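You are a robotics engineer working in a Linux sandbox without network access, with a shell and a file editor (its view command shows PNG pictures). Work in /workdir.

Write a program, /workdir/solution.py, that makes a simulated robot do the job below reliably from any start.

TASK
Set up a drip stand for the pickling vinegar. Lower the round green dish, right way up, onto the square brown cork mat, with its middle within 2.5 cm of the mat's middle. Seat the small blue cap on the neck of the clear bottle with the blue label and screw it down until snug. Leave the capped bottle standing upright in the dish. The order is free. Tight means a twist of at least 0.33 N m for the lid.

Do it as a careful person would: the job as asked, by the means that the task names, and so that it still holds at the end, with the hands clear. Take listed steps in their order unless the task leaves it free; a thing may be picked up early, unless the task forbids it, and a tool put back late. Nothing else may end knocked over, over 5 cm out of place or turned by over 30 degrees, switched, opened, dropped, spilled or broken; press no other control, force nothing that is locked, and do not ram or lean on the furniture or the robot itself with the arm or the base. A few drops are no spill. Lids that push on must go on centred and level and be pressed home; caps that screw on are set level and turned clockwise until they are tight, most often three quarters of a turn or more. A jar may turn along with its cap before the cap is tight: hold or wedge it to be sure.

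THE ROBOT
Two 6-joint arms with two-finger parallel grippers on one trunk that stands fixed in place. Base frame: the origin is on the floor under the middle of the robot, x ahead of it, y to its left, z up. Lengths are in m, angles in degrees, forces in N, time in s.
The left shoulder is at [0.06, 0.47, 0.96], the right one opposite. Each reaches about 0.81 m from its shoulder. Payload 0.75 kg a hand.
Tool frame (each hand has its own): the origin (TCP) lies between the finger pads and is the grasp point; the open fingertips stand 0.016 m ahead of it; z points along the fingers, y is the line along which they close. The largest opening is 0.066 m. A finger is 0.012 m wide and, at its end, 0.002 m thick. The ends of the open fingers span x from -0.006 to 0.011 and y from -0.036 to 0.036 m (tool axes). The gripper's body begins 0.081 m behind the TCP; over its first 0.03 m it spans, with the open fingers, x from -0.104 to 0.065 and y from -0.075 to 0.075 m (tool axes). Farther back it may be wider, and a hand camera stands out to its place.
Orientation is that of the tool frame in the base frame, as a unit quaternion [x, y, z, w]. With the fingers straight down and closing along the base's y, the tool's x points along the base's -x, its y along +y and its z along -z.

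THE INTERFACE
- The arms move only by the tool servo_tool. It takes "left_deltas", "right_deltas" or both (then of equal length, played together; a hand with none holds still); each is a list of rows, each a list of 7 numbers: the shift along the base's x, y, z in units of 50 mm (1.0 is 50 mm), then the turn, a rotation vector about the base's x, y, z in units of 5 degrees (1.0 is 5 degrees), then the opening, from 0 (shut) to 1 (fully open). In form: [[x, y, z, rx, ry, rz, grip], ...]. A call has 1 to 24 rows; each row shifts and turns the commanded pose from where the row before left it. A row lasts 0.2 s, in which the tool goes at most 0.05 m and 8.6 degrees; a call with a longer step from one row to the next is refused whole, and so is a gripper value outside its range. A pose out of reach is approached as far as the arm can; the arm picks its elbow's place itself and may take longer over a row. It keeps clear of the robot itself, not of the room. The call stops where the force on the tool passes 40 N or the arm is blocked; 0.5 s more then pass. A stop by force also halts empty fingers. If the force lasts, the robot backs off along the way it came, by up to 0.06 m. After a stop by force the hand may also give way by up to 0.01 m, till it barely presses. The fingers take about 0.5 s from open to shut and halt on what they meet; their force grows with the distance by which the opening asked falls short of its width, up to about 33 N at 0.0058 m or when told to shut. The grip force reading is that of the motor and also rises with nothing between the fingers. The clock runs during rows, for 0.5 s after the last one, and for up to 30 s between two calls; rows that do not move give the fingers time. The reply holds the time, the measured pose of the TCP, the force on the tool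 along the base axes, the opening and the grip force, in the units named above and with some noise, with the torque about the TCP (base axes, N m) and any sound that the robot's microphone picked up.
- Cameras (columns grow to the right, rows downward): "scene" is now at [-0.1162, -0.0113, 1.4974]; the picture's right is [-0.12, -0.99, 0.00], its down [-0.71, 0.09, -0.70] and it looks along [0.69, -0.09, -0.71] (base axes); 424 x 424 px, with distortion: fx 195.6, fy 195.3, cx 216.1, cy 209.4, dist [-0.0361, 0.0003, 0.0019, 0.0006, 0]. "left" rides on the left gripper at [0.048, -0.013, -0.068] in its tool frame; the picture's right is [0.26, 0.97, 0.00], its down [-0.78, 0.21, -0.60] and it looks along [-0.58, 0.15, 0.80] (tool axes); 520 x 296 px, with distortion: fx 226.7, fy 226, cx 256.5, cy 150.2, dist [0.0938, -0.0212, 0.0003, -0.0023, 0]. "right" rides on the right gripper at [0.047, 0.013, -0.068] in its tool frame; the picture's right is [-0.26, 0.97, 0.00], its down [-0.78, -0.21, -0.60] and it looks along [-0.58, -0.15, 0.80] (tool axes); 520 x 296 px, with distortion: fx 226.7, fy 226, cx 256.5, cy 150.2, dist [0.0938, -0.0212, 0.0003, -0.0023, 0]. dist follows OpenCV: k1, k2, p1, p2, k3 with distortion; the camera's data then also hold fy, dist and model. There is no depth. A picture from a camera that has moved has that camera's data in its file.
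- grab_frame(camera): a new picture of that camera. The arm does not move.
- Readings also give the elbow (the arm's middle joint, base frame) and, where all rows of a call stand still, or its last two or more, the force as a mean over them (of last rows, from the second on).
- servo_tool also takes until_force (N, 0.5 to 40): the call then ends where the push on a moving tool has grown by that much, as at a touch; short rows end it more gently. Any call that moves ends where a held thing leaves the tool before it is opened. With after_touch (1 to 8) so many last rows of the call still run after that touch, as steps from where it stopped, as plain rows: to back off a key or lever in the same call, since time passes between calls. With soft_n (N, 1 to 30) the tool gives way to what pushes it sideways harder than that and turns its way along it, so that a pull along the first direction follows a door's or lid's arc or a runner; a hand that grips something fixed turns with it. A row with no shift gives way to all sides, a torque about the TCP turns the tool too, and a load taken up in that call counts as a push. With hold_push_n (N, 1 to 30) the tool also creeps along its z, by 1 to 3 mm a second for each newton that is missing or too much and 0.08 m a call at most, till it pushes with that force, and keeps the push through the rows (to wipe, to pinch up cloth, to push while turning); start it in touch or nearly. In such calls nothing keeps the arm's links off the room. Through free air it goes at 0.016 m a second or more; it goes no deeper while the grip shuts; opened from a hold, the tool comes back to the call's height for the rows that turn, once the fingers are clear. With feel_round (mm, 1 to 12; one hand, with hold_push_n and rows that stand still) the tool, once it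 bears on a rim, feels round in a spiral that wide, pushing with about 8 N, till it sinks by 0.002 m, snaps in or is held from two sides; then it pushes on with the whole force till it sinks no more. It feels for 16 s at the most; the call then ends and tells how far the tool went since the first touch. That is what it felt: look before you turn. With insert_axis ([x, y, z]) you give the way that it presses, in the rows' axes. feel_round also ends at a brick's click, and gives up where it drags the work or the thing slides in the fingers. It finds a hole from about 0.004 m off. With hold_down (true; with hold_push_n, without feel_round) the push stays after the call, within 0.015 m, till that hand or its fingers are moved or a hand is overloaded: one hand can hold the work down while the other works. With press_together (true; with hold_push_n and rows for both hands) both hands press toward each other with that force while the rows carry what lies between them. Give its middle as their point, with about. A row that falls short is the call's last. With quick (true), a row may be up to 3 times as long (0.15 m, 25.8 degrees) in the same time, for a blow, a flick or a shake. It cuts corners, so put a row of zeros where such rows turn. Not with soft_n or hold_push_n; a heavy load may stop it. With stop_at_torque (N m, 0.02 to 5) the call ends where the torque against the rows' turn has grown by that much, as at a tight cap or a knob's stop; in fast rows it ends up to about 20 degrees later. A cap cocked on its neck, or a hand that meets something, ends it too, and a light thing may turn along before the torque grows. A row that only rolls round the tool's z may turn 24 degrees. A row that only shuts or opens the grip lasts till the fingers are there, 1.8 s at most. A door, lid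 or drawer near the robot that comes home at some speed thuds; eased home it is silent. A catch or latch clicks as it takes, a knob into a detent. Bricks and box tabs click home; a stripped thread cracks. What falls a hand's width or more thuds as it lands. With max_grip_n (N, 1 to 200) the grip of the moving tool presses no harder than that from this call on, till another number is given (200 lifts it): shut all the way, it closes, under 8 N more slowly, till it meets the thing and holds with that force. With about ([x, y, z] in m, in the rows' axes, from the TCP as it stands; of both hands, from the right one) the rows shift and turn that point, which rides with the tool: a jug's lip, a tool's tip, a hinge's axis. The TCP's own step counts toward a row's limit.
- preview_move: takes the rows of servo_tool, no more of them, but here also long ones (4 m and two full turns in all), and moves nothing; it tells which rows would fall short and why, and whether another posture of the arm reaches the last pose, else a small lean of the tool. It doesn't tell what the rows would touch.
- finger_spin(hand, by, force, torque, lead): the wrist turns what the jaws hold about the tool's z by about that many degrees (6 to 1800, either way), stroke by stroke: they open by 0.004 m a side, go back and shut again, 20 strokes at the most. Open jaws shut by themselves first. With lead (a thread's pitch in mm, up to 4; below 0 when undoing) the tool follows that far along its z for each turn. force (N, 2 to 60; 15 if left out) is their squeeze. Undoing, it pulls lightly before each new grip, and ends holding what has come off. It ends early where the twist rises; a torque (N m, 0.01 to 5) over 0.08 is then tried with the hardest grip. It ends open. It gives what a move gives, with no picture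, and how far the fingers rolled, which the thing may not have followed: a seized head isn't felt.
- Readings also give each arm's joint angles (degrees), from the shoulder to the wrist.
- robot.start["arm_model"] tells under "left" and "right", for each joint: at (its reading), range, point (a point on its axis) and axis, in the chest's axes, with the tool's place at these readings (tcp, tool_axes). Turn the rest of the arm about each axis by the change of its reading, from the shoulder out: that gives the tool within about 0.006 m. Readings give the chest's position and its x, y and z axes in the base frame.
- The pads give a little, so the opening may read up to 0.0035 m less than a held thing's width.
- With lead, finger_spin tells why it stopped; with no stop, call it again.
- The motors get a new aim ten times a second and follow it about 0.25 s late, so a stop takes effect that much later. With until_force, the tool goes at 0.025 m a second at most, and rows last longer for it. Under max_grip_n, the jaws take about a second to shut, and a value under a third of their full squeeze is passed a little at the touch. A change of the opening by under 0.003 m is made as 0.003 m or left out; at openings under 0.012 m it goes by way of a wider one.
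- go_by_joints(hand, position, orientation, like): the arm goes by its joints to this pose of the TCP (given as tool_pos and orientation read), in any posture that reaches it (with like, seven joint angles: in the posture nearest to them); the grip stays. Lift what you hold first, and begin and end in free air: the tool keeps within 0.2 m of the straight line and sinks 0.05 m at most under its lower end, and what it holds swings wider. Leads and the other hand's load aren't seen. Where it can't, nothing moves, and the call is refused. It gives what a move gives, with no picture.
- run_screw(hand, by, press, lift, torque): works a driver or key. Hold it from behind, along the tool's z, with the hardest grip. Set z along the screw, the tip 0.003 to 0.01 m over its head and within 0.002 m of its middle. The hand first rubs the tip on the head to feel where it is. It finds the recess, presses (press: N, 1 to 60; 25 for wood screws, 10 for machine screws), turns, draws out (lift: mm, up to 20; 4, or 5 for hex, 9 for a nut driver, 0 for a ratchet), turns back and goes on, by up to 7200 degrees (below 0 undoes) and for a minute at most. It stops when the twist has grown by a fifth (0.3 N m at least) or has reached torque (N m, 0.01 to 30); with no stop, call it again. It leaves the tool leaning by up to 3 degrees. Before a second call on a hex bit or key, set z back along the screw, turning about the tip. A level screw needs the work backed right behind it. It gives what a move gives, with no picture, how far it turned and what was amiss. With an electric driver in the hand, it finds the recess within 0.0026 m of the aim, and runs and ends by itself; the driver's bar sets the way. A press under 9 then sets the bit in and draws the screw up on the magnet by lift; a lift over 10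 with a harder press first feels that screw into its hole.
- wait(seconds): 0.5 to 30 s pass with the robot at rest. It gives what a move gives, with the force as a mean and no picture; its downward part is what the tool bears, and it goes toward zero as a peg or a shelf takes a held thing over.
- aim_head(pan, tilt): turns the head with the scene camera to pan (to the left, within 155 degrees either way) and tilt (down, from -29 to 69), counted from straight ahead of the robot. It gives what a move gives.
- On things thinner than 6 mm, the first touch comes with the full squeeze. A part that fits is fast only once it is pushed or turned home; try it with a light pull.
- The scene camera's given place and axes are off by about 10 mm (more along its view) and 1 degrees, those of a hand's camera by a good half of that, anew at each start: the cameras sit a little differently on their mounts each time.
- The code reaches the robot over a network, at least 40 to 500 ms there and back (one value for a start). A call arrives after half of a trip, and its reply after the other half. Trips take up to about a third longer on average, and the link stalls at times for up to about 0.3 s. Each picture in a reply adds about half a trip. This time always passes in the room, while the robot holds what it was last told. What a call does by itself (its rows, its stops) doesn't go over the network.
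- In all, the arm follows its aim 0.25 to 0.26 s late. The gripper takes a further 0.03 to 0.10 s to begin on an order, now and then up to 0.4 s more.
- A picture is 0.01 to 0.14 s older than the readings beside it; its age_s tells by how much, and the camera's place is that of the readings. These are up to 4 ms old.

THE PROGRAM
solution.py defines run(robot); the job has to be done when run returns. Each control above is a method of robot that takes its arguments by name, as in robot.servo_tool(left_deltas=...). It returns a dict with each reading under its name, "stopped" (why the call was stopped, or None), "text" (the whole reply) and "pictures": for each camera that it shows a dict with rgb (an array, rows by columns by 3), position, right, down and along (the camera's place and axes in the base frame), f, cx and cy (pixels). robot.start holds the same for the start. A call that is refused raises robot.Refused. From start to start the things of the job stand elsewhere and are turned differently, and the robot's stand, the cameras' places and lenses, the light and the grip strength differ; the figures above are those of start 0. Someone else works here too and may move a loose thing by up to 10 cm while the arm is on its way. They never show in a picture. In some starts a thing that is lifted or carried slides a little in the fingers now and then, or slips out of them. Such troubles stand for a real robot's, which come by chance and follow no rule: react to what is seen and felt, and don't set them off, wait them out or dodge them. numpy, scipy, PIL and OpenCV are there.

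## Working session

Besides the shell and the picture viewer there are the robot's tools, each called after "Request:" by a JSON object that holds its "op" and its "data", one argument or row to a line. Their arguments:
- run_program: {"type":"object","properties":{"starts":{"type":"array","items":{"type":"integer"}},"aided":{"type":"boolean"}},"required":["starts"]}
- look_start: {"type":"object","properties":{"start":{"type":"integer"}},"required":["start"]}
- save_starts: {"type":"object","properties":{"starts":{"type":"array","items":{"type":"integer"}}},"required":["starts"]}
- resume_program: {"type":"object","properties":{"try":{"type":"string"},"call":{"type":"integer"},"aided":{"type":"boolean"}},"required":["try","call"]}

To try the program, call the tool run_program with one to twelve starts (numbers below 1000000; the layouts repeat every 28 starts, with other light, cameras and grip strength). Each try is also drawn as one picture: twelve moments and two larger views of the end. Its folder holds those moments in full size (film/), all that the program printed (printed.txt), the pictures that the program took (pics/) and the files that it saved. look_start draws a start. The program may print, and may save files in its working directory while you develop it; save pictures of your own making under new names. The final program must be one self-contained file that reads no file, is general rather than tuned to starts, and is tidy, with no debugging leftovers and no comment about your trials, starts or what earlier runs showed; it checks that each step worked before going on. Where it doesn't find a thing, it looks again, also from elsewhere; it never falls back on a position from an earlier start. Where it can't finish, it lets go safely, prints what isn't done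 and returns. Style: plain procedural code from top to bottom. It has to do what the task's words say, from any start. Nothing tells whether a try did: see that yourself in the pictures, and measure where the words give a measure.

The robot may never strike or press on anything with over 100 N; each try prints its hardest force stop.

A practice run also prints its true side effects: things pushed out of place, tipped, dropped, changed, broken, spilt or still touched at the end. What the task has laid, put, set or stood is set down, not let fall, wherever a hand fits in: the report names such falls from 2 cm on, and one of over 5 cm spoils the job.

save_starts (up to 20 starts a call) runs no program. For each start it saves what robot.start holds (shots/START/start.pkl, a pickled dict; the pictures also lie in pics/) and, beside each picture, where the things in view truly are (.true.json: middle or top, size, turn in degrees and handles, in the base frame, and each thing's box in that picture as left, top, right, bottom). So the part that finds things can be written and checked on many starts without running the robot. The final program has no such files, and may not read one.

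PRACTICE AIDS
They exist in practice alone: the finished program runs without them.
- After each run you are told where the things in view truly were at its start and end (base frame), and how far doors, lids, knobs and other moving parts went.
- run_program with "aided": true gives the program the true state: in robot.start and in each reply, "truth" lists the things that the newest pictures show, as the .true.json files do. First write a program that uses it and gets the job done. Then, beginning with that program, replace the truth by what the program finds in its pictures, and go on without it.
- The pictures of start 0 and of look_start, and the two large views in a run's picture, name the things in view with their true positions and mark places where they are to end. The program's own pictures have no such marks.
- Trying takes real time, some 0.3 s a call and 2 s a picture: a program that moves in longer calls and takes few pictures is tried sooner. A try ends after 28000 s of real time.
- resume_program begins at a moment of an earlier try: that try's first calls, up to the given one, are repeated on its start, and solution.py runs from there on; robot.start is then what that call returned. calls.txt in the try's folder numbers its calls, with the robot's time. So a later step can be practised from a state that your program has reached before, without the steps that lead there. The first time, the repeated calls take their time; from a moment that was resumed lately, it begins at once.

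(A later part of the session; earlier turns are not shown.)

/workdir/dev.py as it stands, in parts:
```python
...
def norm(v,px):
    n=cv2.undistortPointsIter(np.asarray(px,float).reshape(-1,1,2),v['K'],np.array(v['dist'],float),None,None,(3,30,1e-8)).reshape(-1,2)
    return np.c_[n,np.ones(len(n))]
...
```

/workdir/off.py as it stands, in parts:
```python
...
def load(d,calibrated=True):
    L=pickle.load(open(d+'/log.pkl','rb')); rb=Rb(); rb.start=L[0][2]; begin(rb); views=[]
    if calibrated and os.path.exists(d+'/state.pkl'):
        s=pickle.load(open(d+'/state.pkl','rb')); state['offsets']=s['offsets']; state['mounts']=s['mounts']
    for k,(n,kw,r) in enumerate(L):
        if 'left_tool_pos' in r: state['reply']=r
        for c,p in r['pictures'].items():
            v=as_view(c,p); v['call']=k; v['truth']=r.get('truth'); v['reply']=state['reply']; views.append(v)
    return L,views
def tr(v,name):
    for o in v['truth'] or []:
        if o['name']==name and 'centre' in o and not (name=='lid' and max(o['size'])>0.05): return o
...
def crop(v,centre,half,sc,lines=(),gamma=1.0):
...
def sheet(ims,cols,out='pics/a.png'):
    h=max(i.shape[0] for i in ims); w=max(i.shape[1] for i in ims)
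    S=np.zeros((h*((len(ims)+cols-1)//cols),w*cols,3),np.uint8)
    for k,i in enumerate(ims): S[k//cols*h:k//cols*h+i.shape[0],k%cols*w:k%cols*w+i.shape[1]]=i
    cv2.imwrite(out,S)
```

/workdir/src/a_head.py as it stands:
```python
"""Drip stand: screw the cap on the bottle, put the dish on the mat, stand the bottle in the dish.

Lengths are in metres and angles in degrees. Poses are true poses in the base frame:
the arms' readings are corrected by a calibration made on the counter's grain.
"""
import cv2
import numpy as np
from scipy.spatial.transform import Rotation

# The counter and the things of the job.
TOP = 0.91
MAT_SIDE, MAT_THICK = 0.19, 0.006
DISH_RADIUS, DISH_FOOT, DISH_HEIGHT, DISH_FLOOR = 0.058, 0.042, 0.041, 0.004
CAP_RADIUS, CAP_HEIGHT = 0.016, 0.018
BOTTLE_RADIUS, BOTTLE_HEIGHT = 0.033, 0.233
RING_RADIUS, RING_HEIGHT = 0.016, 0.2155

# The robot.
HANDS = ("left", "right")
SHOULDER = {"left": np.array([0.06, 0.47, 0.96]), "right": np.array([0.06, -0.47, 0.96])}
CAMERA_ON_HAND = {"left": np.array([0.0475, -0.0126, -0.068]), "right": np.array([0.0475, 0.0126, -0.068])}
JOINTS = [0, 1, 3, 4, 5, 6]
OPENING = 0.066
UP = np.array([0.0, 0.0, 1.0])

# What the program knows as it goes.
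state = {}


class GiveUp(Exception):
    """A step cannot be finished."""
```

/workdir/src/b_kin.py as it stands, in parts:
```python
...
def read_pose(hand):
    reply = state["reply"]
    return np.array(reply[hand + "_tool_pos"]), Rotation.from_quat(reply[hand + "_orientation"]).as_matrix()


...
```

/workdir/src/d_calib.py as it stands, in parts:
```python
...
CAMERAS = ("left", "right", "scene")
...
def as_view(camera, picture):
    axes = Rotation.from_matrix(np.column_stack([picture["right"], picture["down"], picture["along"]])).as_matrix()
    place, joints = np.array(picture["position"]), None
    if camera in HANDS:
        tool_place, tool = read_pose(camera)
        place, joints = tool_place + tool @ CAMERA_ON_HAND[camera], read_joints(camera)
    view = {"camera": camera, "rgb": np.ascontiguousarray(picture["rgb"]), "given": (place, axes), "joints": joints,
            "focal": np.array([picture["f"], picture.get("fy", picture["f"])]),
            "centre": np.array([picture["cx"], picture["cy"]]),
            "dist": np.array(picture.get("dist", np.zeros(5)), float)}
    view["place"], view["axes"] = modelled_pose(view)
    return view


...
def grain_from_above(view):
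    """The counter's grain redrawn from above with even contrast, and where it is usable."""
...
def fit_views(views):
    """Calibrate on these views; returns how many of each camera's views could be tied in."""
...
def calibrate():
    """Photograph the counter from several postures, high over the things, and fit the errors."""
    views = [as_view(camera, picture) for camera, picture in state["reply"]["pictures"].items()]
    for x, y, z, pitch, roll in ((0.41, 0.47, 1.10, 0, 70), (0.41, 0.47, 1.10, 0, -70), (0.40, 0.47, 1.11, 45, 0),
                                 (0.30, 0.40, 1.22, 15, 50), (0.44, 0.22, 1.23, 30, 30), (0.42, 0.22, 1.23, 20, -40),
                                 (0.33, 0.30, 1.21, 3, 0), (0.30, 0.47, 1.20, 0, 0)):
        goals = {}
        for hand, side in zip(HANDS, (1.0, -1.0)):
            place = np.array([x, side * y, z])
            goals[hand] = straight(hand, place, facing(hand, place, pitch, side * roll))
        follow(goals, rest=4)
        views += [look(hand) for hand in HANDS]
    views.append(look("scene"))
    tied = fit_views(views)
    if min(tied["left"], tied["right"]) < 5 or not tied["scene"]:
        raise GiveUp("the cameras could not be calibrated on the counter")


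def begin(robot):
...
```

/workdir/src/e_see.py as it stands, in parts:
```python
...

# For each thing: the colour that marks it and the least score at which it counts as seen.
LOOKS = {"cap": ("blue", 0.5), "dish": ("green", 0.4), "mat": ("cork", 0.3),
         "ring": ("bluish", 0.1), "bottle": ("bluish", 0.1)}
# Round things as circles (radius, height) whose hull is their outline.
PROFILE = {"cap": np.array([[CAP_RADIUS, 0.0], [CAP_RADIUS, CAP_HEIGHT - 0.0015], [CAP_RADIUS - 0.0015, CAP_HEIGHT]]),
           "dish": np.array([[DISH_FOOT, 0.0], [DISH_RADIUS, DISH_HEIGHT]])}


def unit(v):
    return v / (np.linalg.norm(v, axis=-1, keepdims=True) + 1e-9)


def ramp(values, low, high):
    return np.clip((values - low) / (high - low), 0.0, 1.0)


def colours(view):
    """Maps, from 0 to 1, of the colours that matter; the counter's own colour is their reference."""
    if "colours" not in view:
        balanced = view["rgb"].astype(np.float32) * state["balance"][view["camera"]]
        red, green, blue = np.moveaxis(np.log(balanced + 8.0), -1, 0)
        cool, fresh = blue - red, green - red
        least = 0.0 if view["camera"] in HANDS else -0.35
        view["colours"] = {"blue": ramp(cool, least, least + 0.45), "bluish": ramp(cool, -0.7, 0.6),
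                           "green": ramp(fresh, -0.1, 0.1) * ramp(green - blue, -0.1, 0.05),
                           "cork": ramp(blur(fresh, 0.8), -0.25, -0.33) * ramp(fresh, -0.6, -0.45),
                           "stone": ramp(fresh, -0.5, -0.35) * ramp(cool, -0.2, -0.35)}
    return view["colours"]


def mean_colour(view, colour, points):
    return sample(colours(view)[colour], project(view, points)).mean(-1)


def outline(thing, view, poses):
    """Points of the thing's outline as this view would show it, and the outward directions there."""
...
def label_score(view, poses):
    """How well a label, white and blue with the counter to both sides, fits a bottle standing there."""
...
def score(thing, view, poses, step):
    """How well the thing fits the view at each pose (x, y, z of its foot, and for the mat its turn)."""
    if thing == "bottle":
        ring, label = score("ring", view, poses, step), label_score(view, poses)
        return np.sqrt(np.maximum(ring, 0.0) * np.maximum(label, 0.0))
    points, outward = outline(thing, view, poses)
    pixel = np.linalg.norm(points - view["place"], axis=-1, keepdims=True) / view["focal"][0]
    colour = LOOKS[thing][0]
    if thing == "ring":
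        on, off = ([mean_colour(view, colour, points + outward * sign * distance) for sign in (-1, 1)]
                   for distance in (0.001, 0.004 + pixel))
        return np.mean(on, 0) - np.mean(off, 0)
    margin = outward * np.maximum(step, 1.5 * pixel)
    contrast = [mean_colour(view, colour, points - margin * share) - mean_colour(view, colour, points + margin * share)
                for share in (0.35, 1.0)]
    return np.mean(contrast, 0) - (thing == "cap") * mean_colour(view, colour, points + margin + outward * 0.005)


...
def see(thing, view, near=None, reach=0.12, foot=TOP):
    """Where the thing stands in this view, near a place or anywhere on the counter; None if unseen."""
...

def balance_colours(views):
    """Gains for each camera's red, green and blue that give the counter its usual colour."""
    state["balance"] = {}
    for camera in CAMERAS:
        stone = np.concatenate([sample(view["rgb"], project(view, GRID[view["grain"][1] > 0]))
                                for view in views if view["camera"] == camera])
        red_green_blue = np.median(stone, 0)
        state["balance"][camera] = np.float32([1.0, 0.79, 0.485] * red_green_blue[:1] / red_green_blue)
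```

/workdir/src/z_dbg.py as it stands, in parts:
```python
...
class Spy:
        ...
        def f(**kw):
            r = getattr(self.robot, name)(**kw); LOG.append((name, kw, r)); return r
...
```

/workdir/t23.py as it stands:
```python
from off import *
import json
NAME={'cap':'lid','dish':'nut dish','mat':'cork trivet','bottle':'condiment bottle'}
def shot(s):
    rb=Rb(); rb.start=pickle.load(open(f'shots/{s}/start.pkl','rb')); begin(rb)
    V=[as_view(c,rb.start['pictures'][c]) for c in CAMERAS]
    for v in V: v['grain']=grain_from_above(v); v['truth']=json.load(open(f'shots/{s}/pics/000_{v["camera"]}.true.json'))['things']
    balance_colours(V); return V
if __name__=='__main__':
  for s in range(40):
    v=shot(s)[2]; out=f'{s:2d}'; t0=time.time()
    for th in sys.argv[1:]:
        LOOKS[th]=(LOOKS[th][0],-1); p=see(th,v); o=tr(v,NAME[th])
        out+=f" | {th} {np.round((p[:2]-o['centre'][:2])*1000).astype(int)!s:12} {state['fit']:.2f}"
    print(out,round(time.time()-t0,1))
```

```bash
cd /workdir && python3 - <<'E'
s=open('src/d_calib.py').read()
s=s.replace('''        raise GiveUp("the cameras could not be calibrated on the counter")
''','''        raise GiveUp("the cameras could not be calibrated on the counter")
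    balance_colours(views)
''')
open('src/d_calib.py','w').write(s)
s=open('off.py').read()
s=s.replace("    return L,views\n","""    if calibrated and 'balance' in s: state['balance']=s['balance']
    else:
        W=[v for v in views if v['call']<27]
        for v in W: v['grain']=grain_from_above(v)
        balance_colours(W)
    return L,views
NAME={'cap':'lid','dish':'nut dish','mat':'cork trivet','bottle':'condiment bottle','ring':'condiment bottle'}
""")
open('off.py','w').write(s)
E
cat > t25.py <<'E'
from off import *
L,V=load(sys.argv[1])
for th in LOOKS: LOOKS[th]=(LOOKS[th][0],-1)
for v in V:
    if (v['camera']=='scene' and v['call']>30): continue
    out=f"{v['call']:3d} {v['camera']:5}"
    for th in sys.argv[2:]:
        o=tr(v,NAME[th])
        if o is None: out+=f" | {th} -"; continue
        p=see(th,v,o['centre'],0.1,o['foot_top_z'][0]); out+=f" | {th} {np.round((p[:2]-o['centre'][:2])*1000,1)!s:14} {state['fit']:.2f}"
    print(out)
E
python3 t25.py runs/012_start12 cap ring bottle dish mat
```

```text
  0 scene | cap [0.  4.4]      0.76 | ring [1.  3.3]      0.17 | bottle [0.7 3.7]      0.22 | dish [0.3 5.3]      0.63 | mat [-0.4  4.9]    0.60
  0 right | cap [-107.1 -107.1] 0.00 | ring [-107.3 -107.3] 0.00 | bottle [-107.3 -107.3] 0.00 | dish [4.1 4.4]      0.55 | mat [79.1  0. ]    0.15
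  0 left  | cap [-2.2  7.1]    0.42 | ring [-107.3 -107.3] 0.00 | bottle [-107.3 -107.3] 0.00 | dish [-119.4 -119.4] 0.00 | mat [-143.6 -143.6] 0.00
  2 left  | cap [-1.3  8.9]    0.30 | ring [-107.3 -107.3] 0.00 | bottle [-107.3 -107.3] 0.00 | dish [ -3.9 109.9]  0.04 | mat [99.8 19.3]    0.25
  3 right | cap [-107.1 -107.1] 0.00 | ring [-107.3 -107.3] 0.00 | bottle [-107.3 -107.3] 0.00 | dish [4.1 1.5]      0.24 | mat [100.7  -4.7]  0.30
  6 left  | cap [-107.1 -107.1] 0.00 | ring [-107.3 -107.3] 0.00 | bottle [-107.3 -107.3] 0.00 | dish [-119.4 -119.4] 0.00 | mat [-143.6 -143.6] 0.00
  7 right | cap [-107.1 -107.1] 0.00 | ring [-107.3 -107.3] 0.00 | bottle [-107.3 -107.3] 0.00 | dish [-119.4 -119.4] 0.00 | mat [-143.6 -143.6] 0.00
  9 left  | cap [-107.1 -107.1] 0.00 | ring [-107.3 -107.3] 0.00 | bottle [-107.3 -107.3] 0.00 | dish [-119.4 -119.4] 0.00 | mat [-143.6 -143.6] 0.00
 10 right | cap [-107.1 -107.1] 0.00 | ring [-107.3 -107.3] 0.00 | bottle [-107.3 -107.3] 0.00 | dish [-119.4 -119.4] 0.00 | mat [-143.6 -143.6] 0.00
 12 left  | cap [-2.2  7.6]    0.41 | ring [0.3 2.3]      0.35 | bottle [0. 2.]        0.33 | dish [1.2 8.6]      0.74 | mat [0.9 8.9]      0.46
 13 right | cap [-107.1 -107.1] 0.00 | ring [83.3 60.7]    0.06 | bottle [  8.  -11.3]  0.07 | dish [4.1 2.4]      0.46 | mat [ 0.4 -0.9]    0.37
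 15 left  | cap [-107.1 -107.1] 0.00 | ring [ 17.3 -12.3]  0.14 | bottle [ -12.3 -100.7] 0.05 | dish [105.2 -71.7]  0.02 | mat [-4.2 23.6]    0.15
 16 right | cap [ 44.4 -24. ]  0.09 | ring [ 42.3 -72.3]  0.10 | bottle [ -2. -21.]    0.10 | dish [-119.4 -119.4] 0.00 | mat [1.1 1.3]      0.27
 18 left  | cap [-107.1 -107.1] 0.00 | ring [ 95.7 -19.3]  0.13 | bottle [101.3  69.3]  0.05 | dish [-119.4 -119.4] 0.00 | mat [72.7 39.1]    0.08
 19 right | cap [-107.1 -107.1] 0.00 | ring [-107.3 -107.3] 0.00 | bottle [-107.3 -107.3] 0.00 | dish [4.1 3.3]      0.22 | mat [54.4 30.7]    0.11
 21 left  | cap [0.9 2.2]      0.44 | ring [69.3 20.7]    0.28 | bottle [-6.7  7.3]    0.13 | dish [40.3  6.8]    0.00 | mat [-0.7  9.8]    0.16
 22 right | cap [-107.1 -107.1] 0.00 | ring [104.3  18. ]  0.05 | bottle [ 38.  -43.3]  0.06 | dish [0.6 2.4]      0.55 | mat [0.  0.4]      0.53
 24 left  | cap [-1.8  7.6]    0.45 | ring [-107.3 -107.3] 0.00 | bottle [-107.3 -107.3] 0.00 | dish [-119.4 -119.4] 0.00 | mat [105.8 115.3]  0.08
 25 right | cap [-107.1 -107.1] 0.00 | ring [-107.3 -107.3] 0.00 | bottle [-107.3 -107.3] 0.00 | dish [5.9 3.3]      0.53 | mat [1.3 0.4]      0.28
 26 scene | cap [-0.4  4. ]    0.76 | ring [1.  3.3]      0.16 | bottle [1.  3.7]      0.22 | dish [0.  5.3]      0.62 | mat [-0.4  4.9]    0.59
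 27 scene | cap [0.  4.4]      0.75 | ring [1. 3.]        0.17 | bottle [1.  3.3]      0.22 | dish [-0.3  5.6]    0.63 | mat [-0.7  4.4]    0.61
 28 scene | cap [-0.9  4. ]    0.76 | ring [1. 3.]        0.17 | bottle [1.  3.3]      0.22 | dish [0.  5.3]      0.63 | mat [-0.7  4.4]    0.61
 34 left  | cap [-107.1 -107.1] 0.00 | ring [-2.   3.7]    0.23 | bottle [-107.3 -107.3] 0.00 | dish [-119.4 -119.4] 0.00 | mat [-143.6 -143.6] 0.00
 68 left  | cap [-2.7  4.9]    0.35 | ring [-107.3 -107.3] 0.00 | bottle [-107.3 -107.3] 0.00 | dish [-119.4 -119.4] 0.00 | mat [68.7 10.2]    0.07
 75 left  | cap [-3.1  3.1]    0.24 | ring [-107.3 -107.3] 0.00 | bottle [-107.3 -107.3] 0.00 | dish [-119.4 -119.4] 0.00 | mat [ 26.9 111.8]  0.01
 77 left  | cap [-3.1  3.1]    0.22 | ring [-107.3 -107.3] 0.00 | bottle [-107.3 -107.3] 0.00 | dish [-119.4 -119.4] 0.00 | mat [ 24.7 130.2]  0.01
 81 left  | cap [-0.4  4.4]    0.25 | ring [37.7 72.7]    0.13 | bottle [51.3 26. ]    0.06 | dish [ 45.9 117.9]  0.00 | mat [-100.4   10.9] 0.19
 90 right | cap [ -34.2 -104.4] 0.25 | ring [-1.3  4. ]    0.47 | bottle [-47.7 -89.7]  0.03 | dish [-119.4 -119.4] 0.00 | mat [-143.6 -143.6] 0.00
101 right | cap [23.6 21.3]    0.15 | ring [-1.3  4.7]    0.40 | bottle [-1.3  4.7]    0.11 | dish [-119.4 -119.4] 0.00 | mat [-143.6 -143.6] 0.00
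109 left  | cap [0.  3.1]      0.22 | ring [0.3 1.7]      0.18 | bottle [-48.7  43.7]  0.17 | dish [-119.4 -119.4] 0.00 | mat [-71.6 113.3]  0.06
112 left  | cap [-0.9  3.6]    0.23 | ring [ -3.  -50.7]  0.14 | bottle [-50.  27.]    0.17 | dish [-119.4 -119.4] 0.00 | mat [-76.   98.2]  0.07
113 right | cap [-0.9  4.9]    0.29 | ring [-0.3  3.3]    0.30 | bottle [-0.3  3.3]    0.10 | dish [-119.4 -119.4] 0.00 | mat [-143.6 -143.6] 0.00
```

```bash
cd /workdir && cat > t26.py <<'E'
from off import *
def recal(d):
    L,V=load(d,False); fit_views([v for v in V if v['call']<27])
    print({c:np.round(state['mounts'][c][:3]*1000,1) for c in CAMERAS})
    s={'offsets':state['offsets'],'mounts':state['mounts'],'balance':state['balance']}
    pickle.dump(s,open(d+'/state.pkl','wb'))
if __name__=='__main__':
    L,V=load('runs/012_start12'); print(state['mounts'])
    for k in (0,12,68):
        for c,p in L[k][2]['pictures'].items():
            if c in HANDS:
                v=[v for v in V if v['call']==k and v['camera']==c][0]; state['reply']=v['reply']; P,R=read_pose(c); print(k,c,(np.array(p['position'])-P)@R)
    ims=[]
    for v in V:
        if v['call'] in (12,21,68,75,81,112) and v['camera']=='left':
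            o=tr(v,'lid'); LOOKS['cap']=('blue',-1); p=see('cap',v,o['centre'],0.03,o['foot_top_z'][0]); P=outline('cap',v,p[None])[0][0]
            w=dict(v); w['rgb']=np.repeat((colours(v)['blue']*255).astype(np.uint8)[...,None],3,2)
            ims+=[crop(v,o['centre'],70,2.5,[(P,(0,0,255))]),crop(w,o['centre'],70,2.5,[(P,(0,0,255))])]
    sheet(ims,4)
E
python3 t26.py
```

```text
{'left': array([ 0.0034,  0.0017,  0.0121,  0.0041, -0.0009, -0.0016]), 'right': array([ 0.0052, -0.0025, -0.0104,  0.0028,  0.0009,  0.0005]), 'scene': array([-0.0065,  0.0023,  0.0077,  0.0024, -0.0239,  0.0028])}
0 right [ 0.0473  0.0122 -0.0683]
0 left [ 0.0468 -0.0135 -0.0682]
12 left [ 0.0465 -0.0118 -0.068 ]
68 left [ 0.0467 -0.0128 -0.0684]
```

View /workdir/pics/a.png

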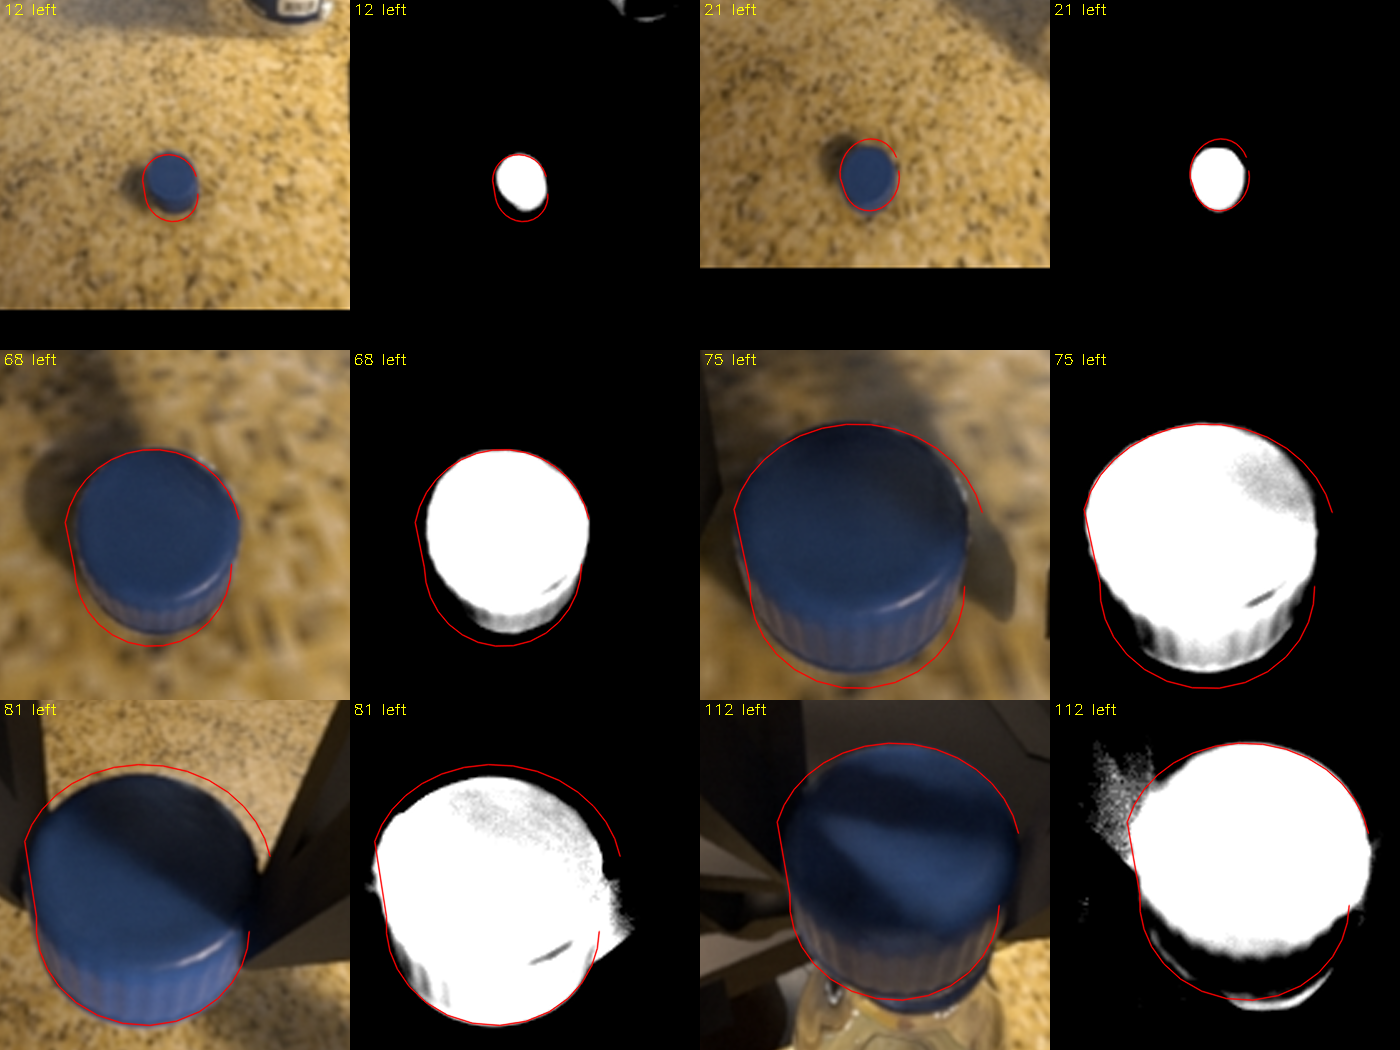

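```bash
cd /workdir && cat > t27.py <<'E'
from t26 import *
recal('runs/012_start12')
L,V=load('runs/012_start12'); LOOKS['cap']=('bluish',-1)
W=[v for v in V if v['call'] in (12,21,24,68,75,81) and v['camera']=='left']
import itertools
res=[]
for r,h,c in itertools.product((.0145,.015,.0155,.016),(.015,.016,.017,.018),(.001,.002,.003)):
    PROFILE['cap']=np.array([[r,0],[r,h-c],[r-0.3*c,h-0.3*c],[r-c,h]]); f=[]
    for v in W:
        o=tr(v,'lid'); p=see('cap',v,o['centre'],0.008,o['foot_top_z'][0]); f.append(state['fit'])
    res.append((np.mean(f),r,h,c,np.round(f,2)))
for x in sorted(res,key=lambda x:-x[0])[:8]: print(x)
E
python3 t27.py
```

```text
{'left': array([ 3.4,  1.7, 12. ]), 'right': array([  5.3,  -2.3, -10.5]), 'scene': array([-6.9,  2.5,  7.2])}
(np.float32(0.32848734), 0.0155, 0.017, 0.002, array([0.39, 0.51, 0.45, 0.3 , 0.15, 0.17], dtype=float32))
(np.float32(0.328018), 0.0155, 0.016, 0.001, array([0.39, 0.51, 0.45, 0.3 , 0.14, 0.17], dtype=float32))
(np.float32(0.3276998), 0.0155, 0.018, 0.003, array([0.39, 0.51, 0.44, 0.3 , 0.15, 0.17], dtype=float32))
(np.float32(0.32682437), 0.015, 0.018, 0.001, array([0.4 , 0.52, 0.45, 0.29, 0.15, 0.15], dtype=float32))
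(np.float32(0.3262435), 0.015, 0.018, 0.002, array([0.41, 0.52, 0.46, 0.26, 0.12, 0.18], dtype=float32))
(np.float32(0.32386485), 0.015, 0.017, 0.001, array([0.41, 0.52, 0.46, 0.26, 0.11, 0.18], dtype=float32))
(np.float32(0.32115784), 0.0155, 0.017, 0.001, array([0.38, 0.51, 0.43, 0.31, 0.15, 0.14], dtype=float32))
(np.float32(0.32024175), 0.016, 0.015, 0.001, array([0.37, 0.49, 0.42, 0.31, 0.16, 0.16], dtype=float32))
```

```bash
cd /workdir && sed -i 's/(thing == "cap") \* mean_colour(view, colour, points + margin + outward \* 0.005)/(thing == "cap" and step > 0.002) * mean_colour(view, "blue", points + margin + outward * 0.005)/' src/e_see.py && cat > t27.py <<'E'
from t26 import *
from scipy.optimize import minimize
L,V=load('runs/012_start12'); LOOKS['cap']=('bluish',-1)
W=[v for v in V if v['call'] in (12,21,68,75,81,112) and v['camera']=='left']
import itertools
res=[]
for r,h,c in itertools.product((.0145,.015,.0155,.016),(.015,.016,.017,.018),(.001,.002,.003)):
    PROFILE['cap']=np.array([[r,0],[r,h-c],[r-0.3*c,h-0.3*c],[r-c,h]]); f=[]
    for v in W:
        o=tr(v,'lid'); p=see('cap',v,o['centre'],0.008,o['foot_top_z'][0]); f.append(state['fit'])
    res.append((np.mean(f),r,h,c,np.round(f,2)))
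res.sort(key=lambda x:-x[0])
for x in res[:6]: print(x)
_,r,h,c,_=res[0]; PROFILE['cap']=np.array([[r,0],[r,h-c],[r-0.3*c,h-0.3*c],[r-c,h]]); ims=[]
for v in W:
    o=tr(v,'lid'); p=see('cap',v,o['centre'],0.008,o['foot_top_z'][0]); P=outline('cap',v,p[None])[0][0]; print((p[:2]-o['centre'][:2])*1000)
    w=dict(v); w['rgb']=np.repeat((colours(v)['bluish']*255).astype(np.uint8)[...,None],3,2)
    ims+=[crop(v,o['centre'],60,2.5,[(P,(0,0,255))],0.6),crop(w,o['centre'],60,2.5,[(P,(0,0,255))])]
sheet(ims,4)
E
python3 t27.py
```

```text
(np.float32(0.36665842), 0.0155, 0.017, 0.002, array([0.47, 0.55, 0.38, 0.3 , 0.32, 0.16], dtype=float32))
(np.float32(0.36635277), 0.0155, 0.016, 0.001, array([0.48, 0.55, 0.38, 0.29, 0.33, 0.16], dtype=float32))
(np.float32(0.3647165), 0.0155, 0.018, 0.003, array([0.47, 0.55, 0.38, 0.3 , 0.32, 0.15], dtype=float32))
(np.float32(0.3620092), 0.016, 0.015, 0.001, array([0.45, 0.53, 0.4 , 0.32, 0.33, 0.15], dtype=float32))
(np.float32(0.36181068), 0.015, 0.018, 0.001, array([0.48, 0.56, 0.37, 0.29, 0.31, 0.15], dtype=float32))
(np.float32(0.36143807), 0.016, 0.016, 0.003, array([0.47, 0.54, 0.39, 0.28, 0.33, 0.16], dtype=float32))
[-1.3333  4.4444]
[-0.8889  4.4444]
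[-1.3333  4.    ]
[-1.3333  4.    ]
[-0.8889  5.3333]
[-1.7778  5.3333]
```

View /workdir/pics/a.png

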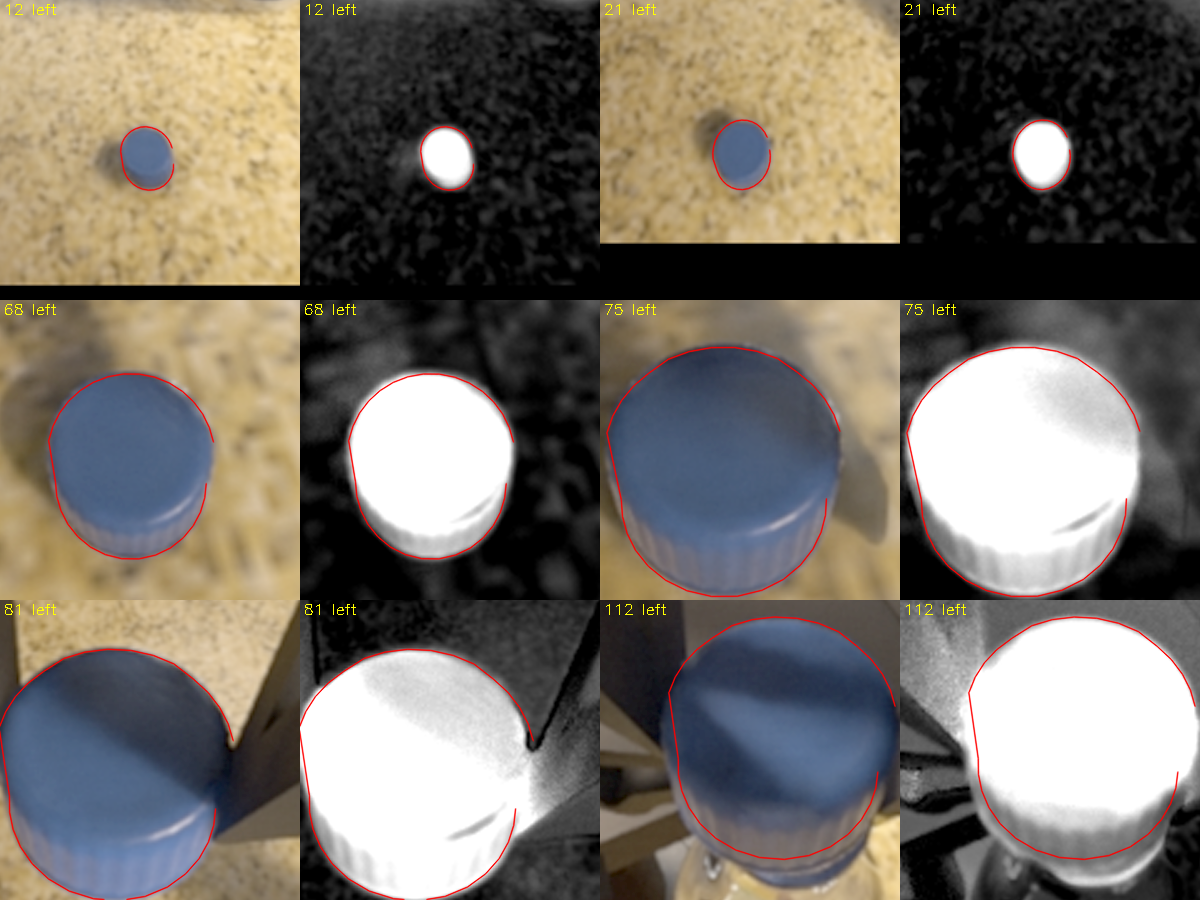

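```bash
cd /workdir && python3 - <<'E'
s=open('src/e_see.py').read()
s=s.replace('LOOKS = {"cap": ("blue", 0.5)','LOOKS = {"cap": ("bluish", 0.2)')
open('src/e_see.py','w').write(s)
s=open('src/a_head.py').read()
s=s.replace('CAP_RADIUS, CAP_HEIGHT = 0.016, 0.018','CAP_RADIUS, CAP_HEIGHT = 0.0155, 0.017')
open('src/a_head.py','w').write(s)
E
python3 t23.py cap | awk '{printf "%s  ", $0; if (NR%3==0) print ""}'; cat > t28.py <<'E'
from t26 import *
import itertools
ims=[]
for d in ('runs/012_start12','runs/004_start1','runs/004_start5'):
    L,V=load(d,d.endswith('12')); 
    if not d.endswith('12'): fit_views([v for v in V][:24])
    for v in V[:26]:
        o=tr(v,'nut dish')
        if o is None or v['camera']=='scene': continue
        p=see('dish',v,o['centre'],0.03)
        if p is None: continue
        P=outline('dish',v,p[None])[0][0]; print(d,v['call'],(p[:2]-o['centre'][:2])*1000,state['fit'],o['yaw'])
        k=np.linalg.norm(v['place']-p[:3]); half=0.085*226/k
        ims+=[cv2.resize(crop(v,o['centre'],half,150/half,[(P,(0,0,255))],0.8),(300,300))]
sheet(ims[:15],5)
E
python3 t28.py
```

```text
 0 | cap [23 11]      0.59 0.4   1 | cap [-11   6]    0.60 0.5   2 | cap [-3  0]      0.59 0.4  
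 3 | cap [12 27]      0.60 0.4   4 | cap [28 13]      0.58 0.4   5 | cap [-8  3]      0.54 0.5  
 6 | cap [ 8 -8]      0.55 0.4   7 | cap [  4 -20]    0.47 0.4   8 | cap [24  4]      0.50 0.4  
 9 | cap [-9  7]      0.53 0.5  10 | cap [-17   8]    0.61 0.5  11 | cap [16 -5]      0.56 0.4  
12 | cap [  0 -20]    0.54 0.5  13 | cap [28 25]      0.63 0.4  14 | cap [ 8 19]      0.47 0.4  
15 | cap [25 -3]      0.55 0.6  16 | cap [13 20]      0.52 0.6  17 | cap [169  42]    0.16 0.4  
18 | cap [ 8 18]      0.53 0.4  19 | cap [ -2 -12]    0.60 0.4  20 | cap [2 9]        0.54 0.6  
21 | cap [ 3 -3]      0.55 0.6  22 | cap [0 1]        0.56 0.6  23 | cap [31 -7]      0.51 0.6  
24 | cap [36 10]      0.53 0.4  25 | cap [12 16]      0.59 0.4  26 | cap [-19  -9]    0.60 0.4  
27 | cap [21  6]      0.63 0.4  28 | cap [48 25]      0.60 0.4  29 | cap [15 -2]      0.55 0.4  
30 | cap [-24  -3]    0.51 0.4  31 | cap [13 -1]      0.56 0.4  32 | cap [-13 -18]    0.52 0.4  
33 | cap [-3 10]      0.64 0.4  34 | cap [-12  19]    0.59 0.4  35 | cap [24 17]      0.48 0.4  
36 | cap [-16  -7]    0.54 0.4  37 | cap [-2 -5]      0.50 0.4  38 | cap [-7 11]      0.55 0.4  
39 | cap [-10 -18]    0.57 0.4  runs/012_start12 0 [4.1481 5.3333] 0.5461789 155.0
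runs/012_start12 12 [1.7778 8.2963] 0.7422878 155.0
runs/012_start12 13 [4.4444 2.963 ] 0.45922822 155.0
runs/012_start12 22 [0.2963 2.963 ] 0.5333693 155.0
runs/012_start12 25 [5.9259 4.1481] 0.5265646 155.0
runs/004_start5 0 [-2.0741 -0.2963] 0.554294 82.0
```

View /workdir/pics/a.png

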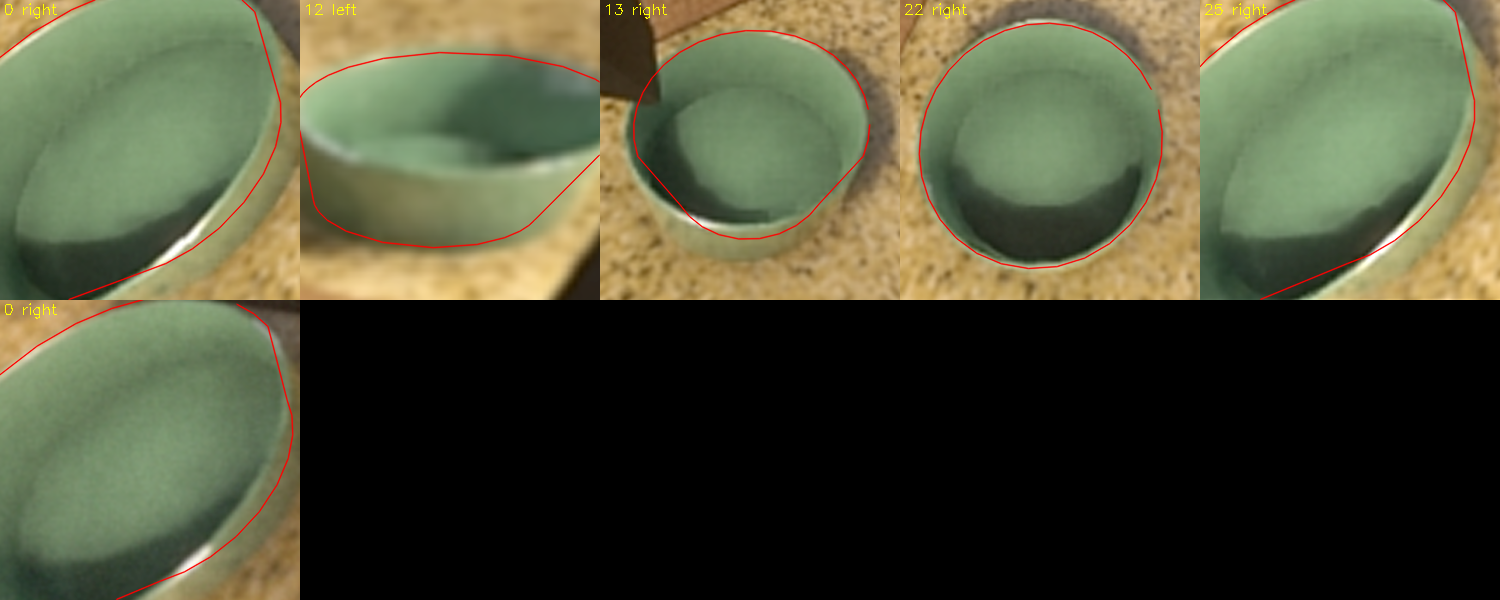

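```bash
cd /workdir && python3 - <<'E'
s=open('src/a_head.py').read()
s=s.replace('''class GiveUp(Exception):
    """A step cannot be finished."""''','''class Setback(Exception):
    """A step did not go as it should."""''')
s=s.replace("DISH_RADIUS, DISH_FOOT, DISH_HEIGHT, DISH_FLOOR = 0.058, 0.042, 0.041, 0.004","DISH_RADIUS, DISH_FOOT, DISH_HEIGHT, DISH_FLOOR = 0.058, 0.045, 0.041, 0.004")
s=s.replace("TOP = 0.91\n","TOP, TOP_THICK = 0.91, 0.04\n")
open('src/a_head.py','w').write(s)
for f in ('src/c_motion.py','src/d_calib.py'):
    s=open(f).read().replace('GiveUp','Setback'); open(f,'w').write(s)
s=open('src/c_motion.py').read()
s='\n'.join(l for l in s.split('\n') if 'VERBOSE' not in l)
open('src/c_motion.py','w').write(s)
s=open('src/e_see.py').read()
a=s.index('# For each thing'); b=s.index('def unit')
s=s[:a]+'''# For each thing: the colour that marks it and the least score at which it counts as seen.
# The ring is the blue collar under the bottle's thread; the head is the ring with the cap on it.
LOOKS = {"cap": ("bluish", 0.22), "dish": ("green", 0.25), "mat": ("cork", 0.3), "ring": ("bluish", 0.12),
         "head": ("bluish", 0.1), "open bottle": ("bluish", 0.12), "capped bottle": ("bluish", 0.12)}
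NECK = {"open bottle": "ring", "capped bottle": "head"}
# Round things as circles (radius, height) whose hull is their outline.
PROFILE = {"cap": np.array([[CAP_RADIUS, 0.0], [CAP_RADIUS, CAP_HEIGHT - 0.0017], [CAP_RADIUS - 0.0017, CAP_HEIGHT]]),
           "head": np.array([[RING_RADIUS, RING_HEIGHT - 0.0025], [CAP_RADIUS, BOTTLE_HEIGHT + 0.003]]),
           "dish": np.array([[DISH_FOOT, 0.0], [DISH_RADIUS, DISH_HEIGHT]])}


'''+s[b:]
s=s.replace('"green": ramp(fresh, -0.1, 0.1) * ramp(green - blue, -0.1, 0.05)','"green": ramp(fresh, -0.2, 0.08) * ramp(green - blue, -0.1, 0.05)')
s=s.replace('''    if thing == "bottle":
        ring, label = score("ring", view, poses, step), label_score(view, poses)
        return np.sqrt(np.maximum(ring, 0.0) * np.maximum(label, 0.0))''','''    if thing in NECK:
        neck, label = score(NECK[thing], view, poses, step), label_score(view, poses)
        return np.sqrt(np.maximum(neck, 0.0) * np.maximum(label, 0.0))''')
s=s.replace('''def balance_colours''','''def counter_edge(view):
    """The x of the counter's front edge, from the lower border of its stone."""
    places = np.arange(0.15, 0.45, 0.001)
    line = np.stack(np.meshgrid(places, np.linspace(-0.3, 0.3, 60), [TOP - TOP_THICK], indexing="ij"), -1)[:, :, 0]
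    shift = np.array([0.006, 0.0, 0.0])
    return places[np.argmax(mean_colour(view, "stone", line + shift) - mean_colour(view, "stone", line - shift))]


def balance_colours''')
open('src/e_see.py','w').write(s)
s=open('off.py').read()
s=s.replace("'bottle':'condiment bottle',","'open bottle':'condiment bottle','capped bottle':'condiment bottle','head':'condiment bottle',")
open('off.py','w').write(s)
s=open('t23.py').read()
s='\n'.join(l for l in s.split('\n') if not l.startswith('NAME='))
open('t23.py','w').write(s)
E
cat > t29.py <<'E'
from t23 import *
out=[]
for s in range(40):
    v=shot(s)[2]; o=tr(v,'lid'); m=tr(v,'cork trivet'); p=see('mat',v); d=see('dish',v); f=state['fit']
    e=counter_edge(v)-(p[0]-m['centre'][0]); out.append((round((e-(o['centre'][0]-.12))*1000),round(float(f),2)))
print(out)
E
python3 t29.py; python3 - <<'E'
import json
for s in range(28):
    T=json.load(open(f'/workdir/shots/{s}/pics/000_scene.true.json'))['things']; g=lambda n:[o for o in T if o['name']==n and 'centre' in o and not (n=='lid' and max(o['size'])>.05)][0]
    print(s,'cap',g('lid')['centre'][:2],'bottle',g('condiment bottle')['centre'][:2],'mat',g('cork trivet')['centre'][:2],g('cork trivet')['yaw'],'dish',g('nut dish')['centre'][:2])
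E
```

```text
[(15, 0.55), (10, 0.41), (-138, 0.56), (14, 0.47), (4, 0.46), (14, 0.47), (17, 0.52), (6, 0.49), (14, 0.57), (13, 0.53), (10, 0.51), (-99, 0.4), (7, 0.4), (4, 0.4), (12, 0.47), (5, 0.4), (4, 0.36), (18, 0.58), (-149, 0.49), (7, 0.37), (2, 0.4), (9, 0.5), (10, 0.49), (14, 0.46), (6, 0.44), (9, 0.44), (11, 0.53), (7, 0.49), (-212, 0.48), (11, 0.47), (8, 0.54), (15, 0.48), (13, 0.54), (14, 0.43), (16, 0.55), (5, 0.47), (11, 0.43), (9, 0.54), (4, 0.43), (11, 0.46)]
0 cap [0.47, 0.27] bottle [0.477, 0.176] mat [0.432, 0.001] 5.0 dish [0.483, -0.318]
1 cap [0.37, 0.27] bottle [0.488, 0.182] mat [0.365, -0.006] -78.0 dish [0.382, -0.25]
2 cap [0.42, 0.27] bottle [0.534, 0.215] mat [0.435, 0.045] -158.0 dish [0.525, -0.243]
3 cap [0.42, 0.32] bottle [0.441, 0.186] mat [0.403, 0.007] -87.0 dish [0.373, -0.295]
4 cap [0.37, 0.22] bottle [0.374, 0.13] mat [0.438, -0.051] -84.0 dish [0.358, -0.371]
5 cap [0.37, 0.22] bottle [0.391, 0.142] mat [0.329, -0.07] -90.0 dish [0.368, -0.274]
6 cap [0.42, 0.22] bottle [0.372, 0.109] mat [0.406, -0.061] 82.0 dish [0.447, -0.317]
7 cap [0.37, 0.32] bottle [0.302, 0.172] mat [0.385, -0.013] -123.0 dish [0.45, -0.229]
8 cap [0.42, 0.32] bottle [0.524, 0.271] mat [0.436, 0.082] -88.0 dish [0.439, -0.198]
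9 cap [0.37, 0.27] bottle [0.474, 0.296] mat [0.372, 0.06] -93.0 dish [0.376, -0.2]
10 cap [0.37, 0.27] bottle [0.293, 0.152] mat [0.351, -0.102] -79.0 dish [0.409, -0.317]
11 cap [0.37, 0.27] bottle [0.387, 0.176] mat [0.39, -0.025] -84.0 dish [0.385, -0.248]
12 cap [0.37, 0.32] bottle [0.382, 0.153] mat [0.426, -0.049] 90.0 dish [0.385, -0.245]
13 cap [0.37, 0.27] bottle [0.345, 0.185] mat [0.444, -0.02] -90.0 dish [0.363, -0.313]
14 cap [0.47, 0.27] bottle [0.599, 0.233] mat [0.473, 0.001] -86.0 dish [0.54, -0.202]
15 cap [0.37, 0.27] bottle [0.405, 0.13] mat [0.427, -0.065] -88.0 dish [0.315, -0.236]
16 cap [0.42, 0.32] bottle [0.461, 0.188] mat [0.388, 0.03] -90.0 dish [0.426, -0.157]
17 cap [0.42, 0.22] bottle [0.346, 0.167] mat [0.419, 0.007] -94.0 dish [0.45, -0.262]
18 cap [0.42, 0.27] bottle [0.382, 0.192] mat [0.406, -0.011] -3.0 dish [0.396, -0.248]
19 cap [0.37, 0.27] bottle [0.294, 0.146] mat [0.404, -0.066] -83.0 dish [0.313, -0.328]
20 cap [0.37, 0.22] bottle [0.397, 0.093] mat [0.344, -0.105] -82.0 dish [0.337, -0.312]
21 cap [0.37, 0.17] bottle [0.461, 0.04] mat [0.378, -0.162] 88.0 dish [0.376, -0.373]
22 cap [0.37, 0.27] bottle [0.404, 0.198] mat [0.407, 0.024] 91.0 dish [0.409, -0.293]
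23 cap [0.42, 0.32] bottle [0.486, 0.22] mat [0.425, 0.03] 173.0 dish [0.49, -0.226]
24 cap [0.37, 0.27] bottle [0.448, 0.268] mat [0.35, 0.009] 5.0 dish [0.441, -0.243]
25 cap [0.37, 0.27] bottle [0.386, 0.147] mat [0.357, -0.02] -90.0 dish [0.328, -0.313]
26 cap [0.42, 0.22] bottle [0.451, 0.144] mat [0.435, -0.06] -80.0 dish [0.5, -0.266]
27 cap [0.37, 0.27] bottle [0.524, 0.189] mat [0.392, -0.091] 81.0 dish [0.418, -0.322]
```

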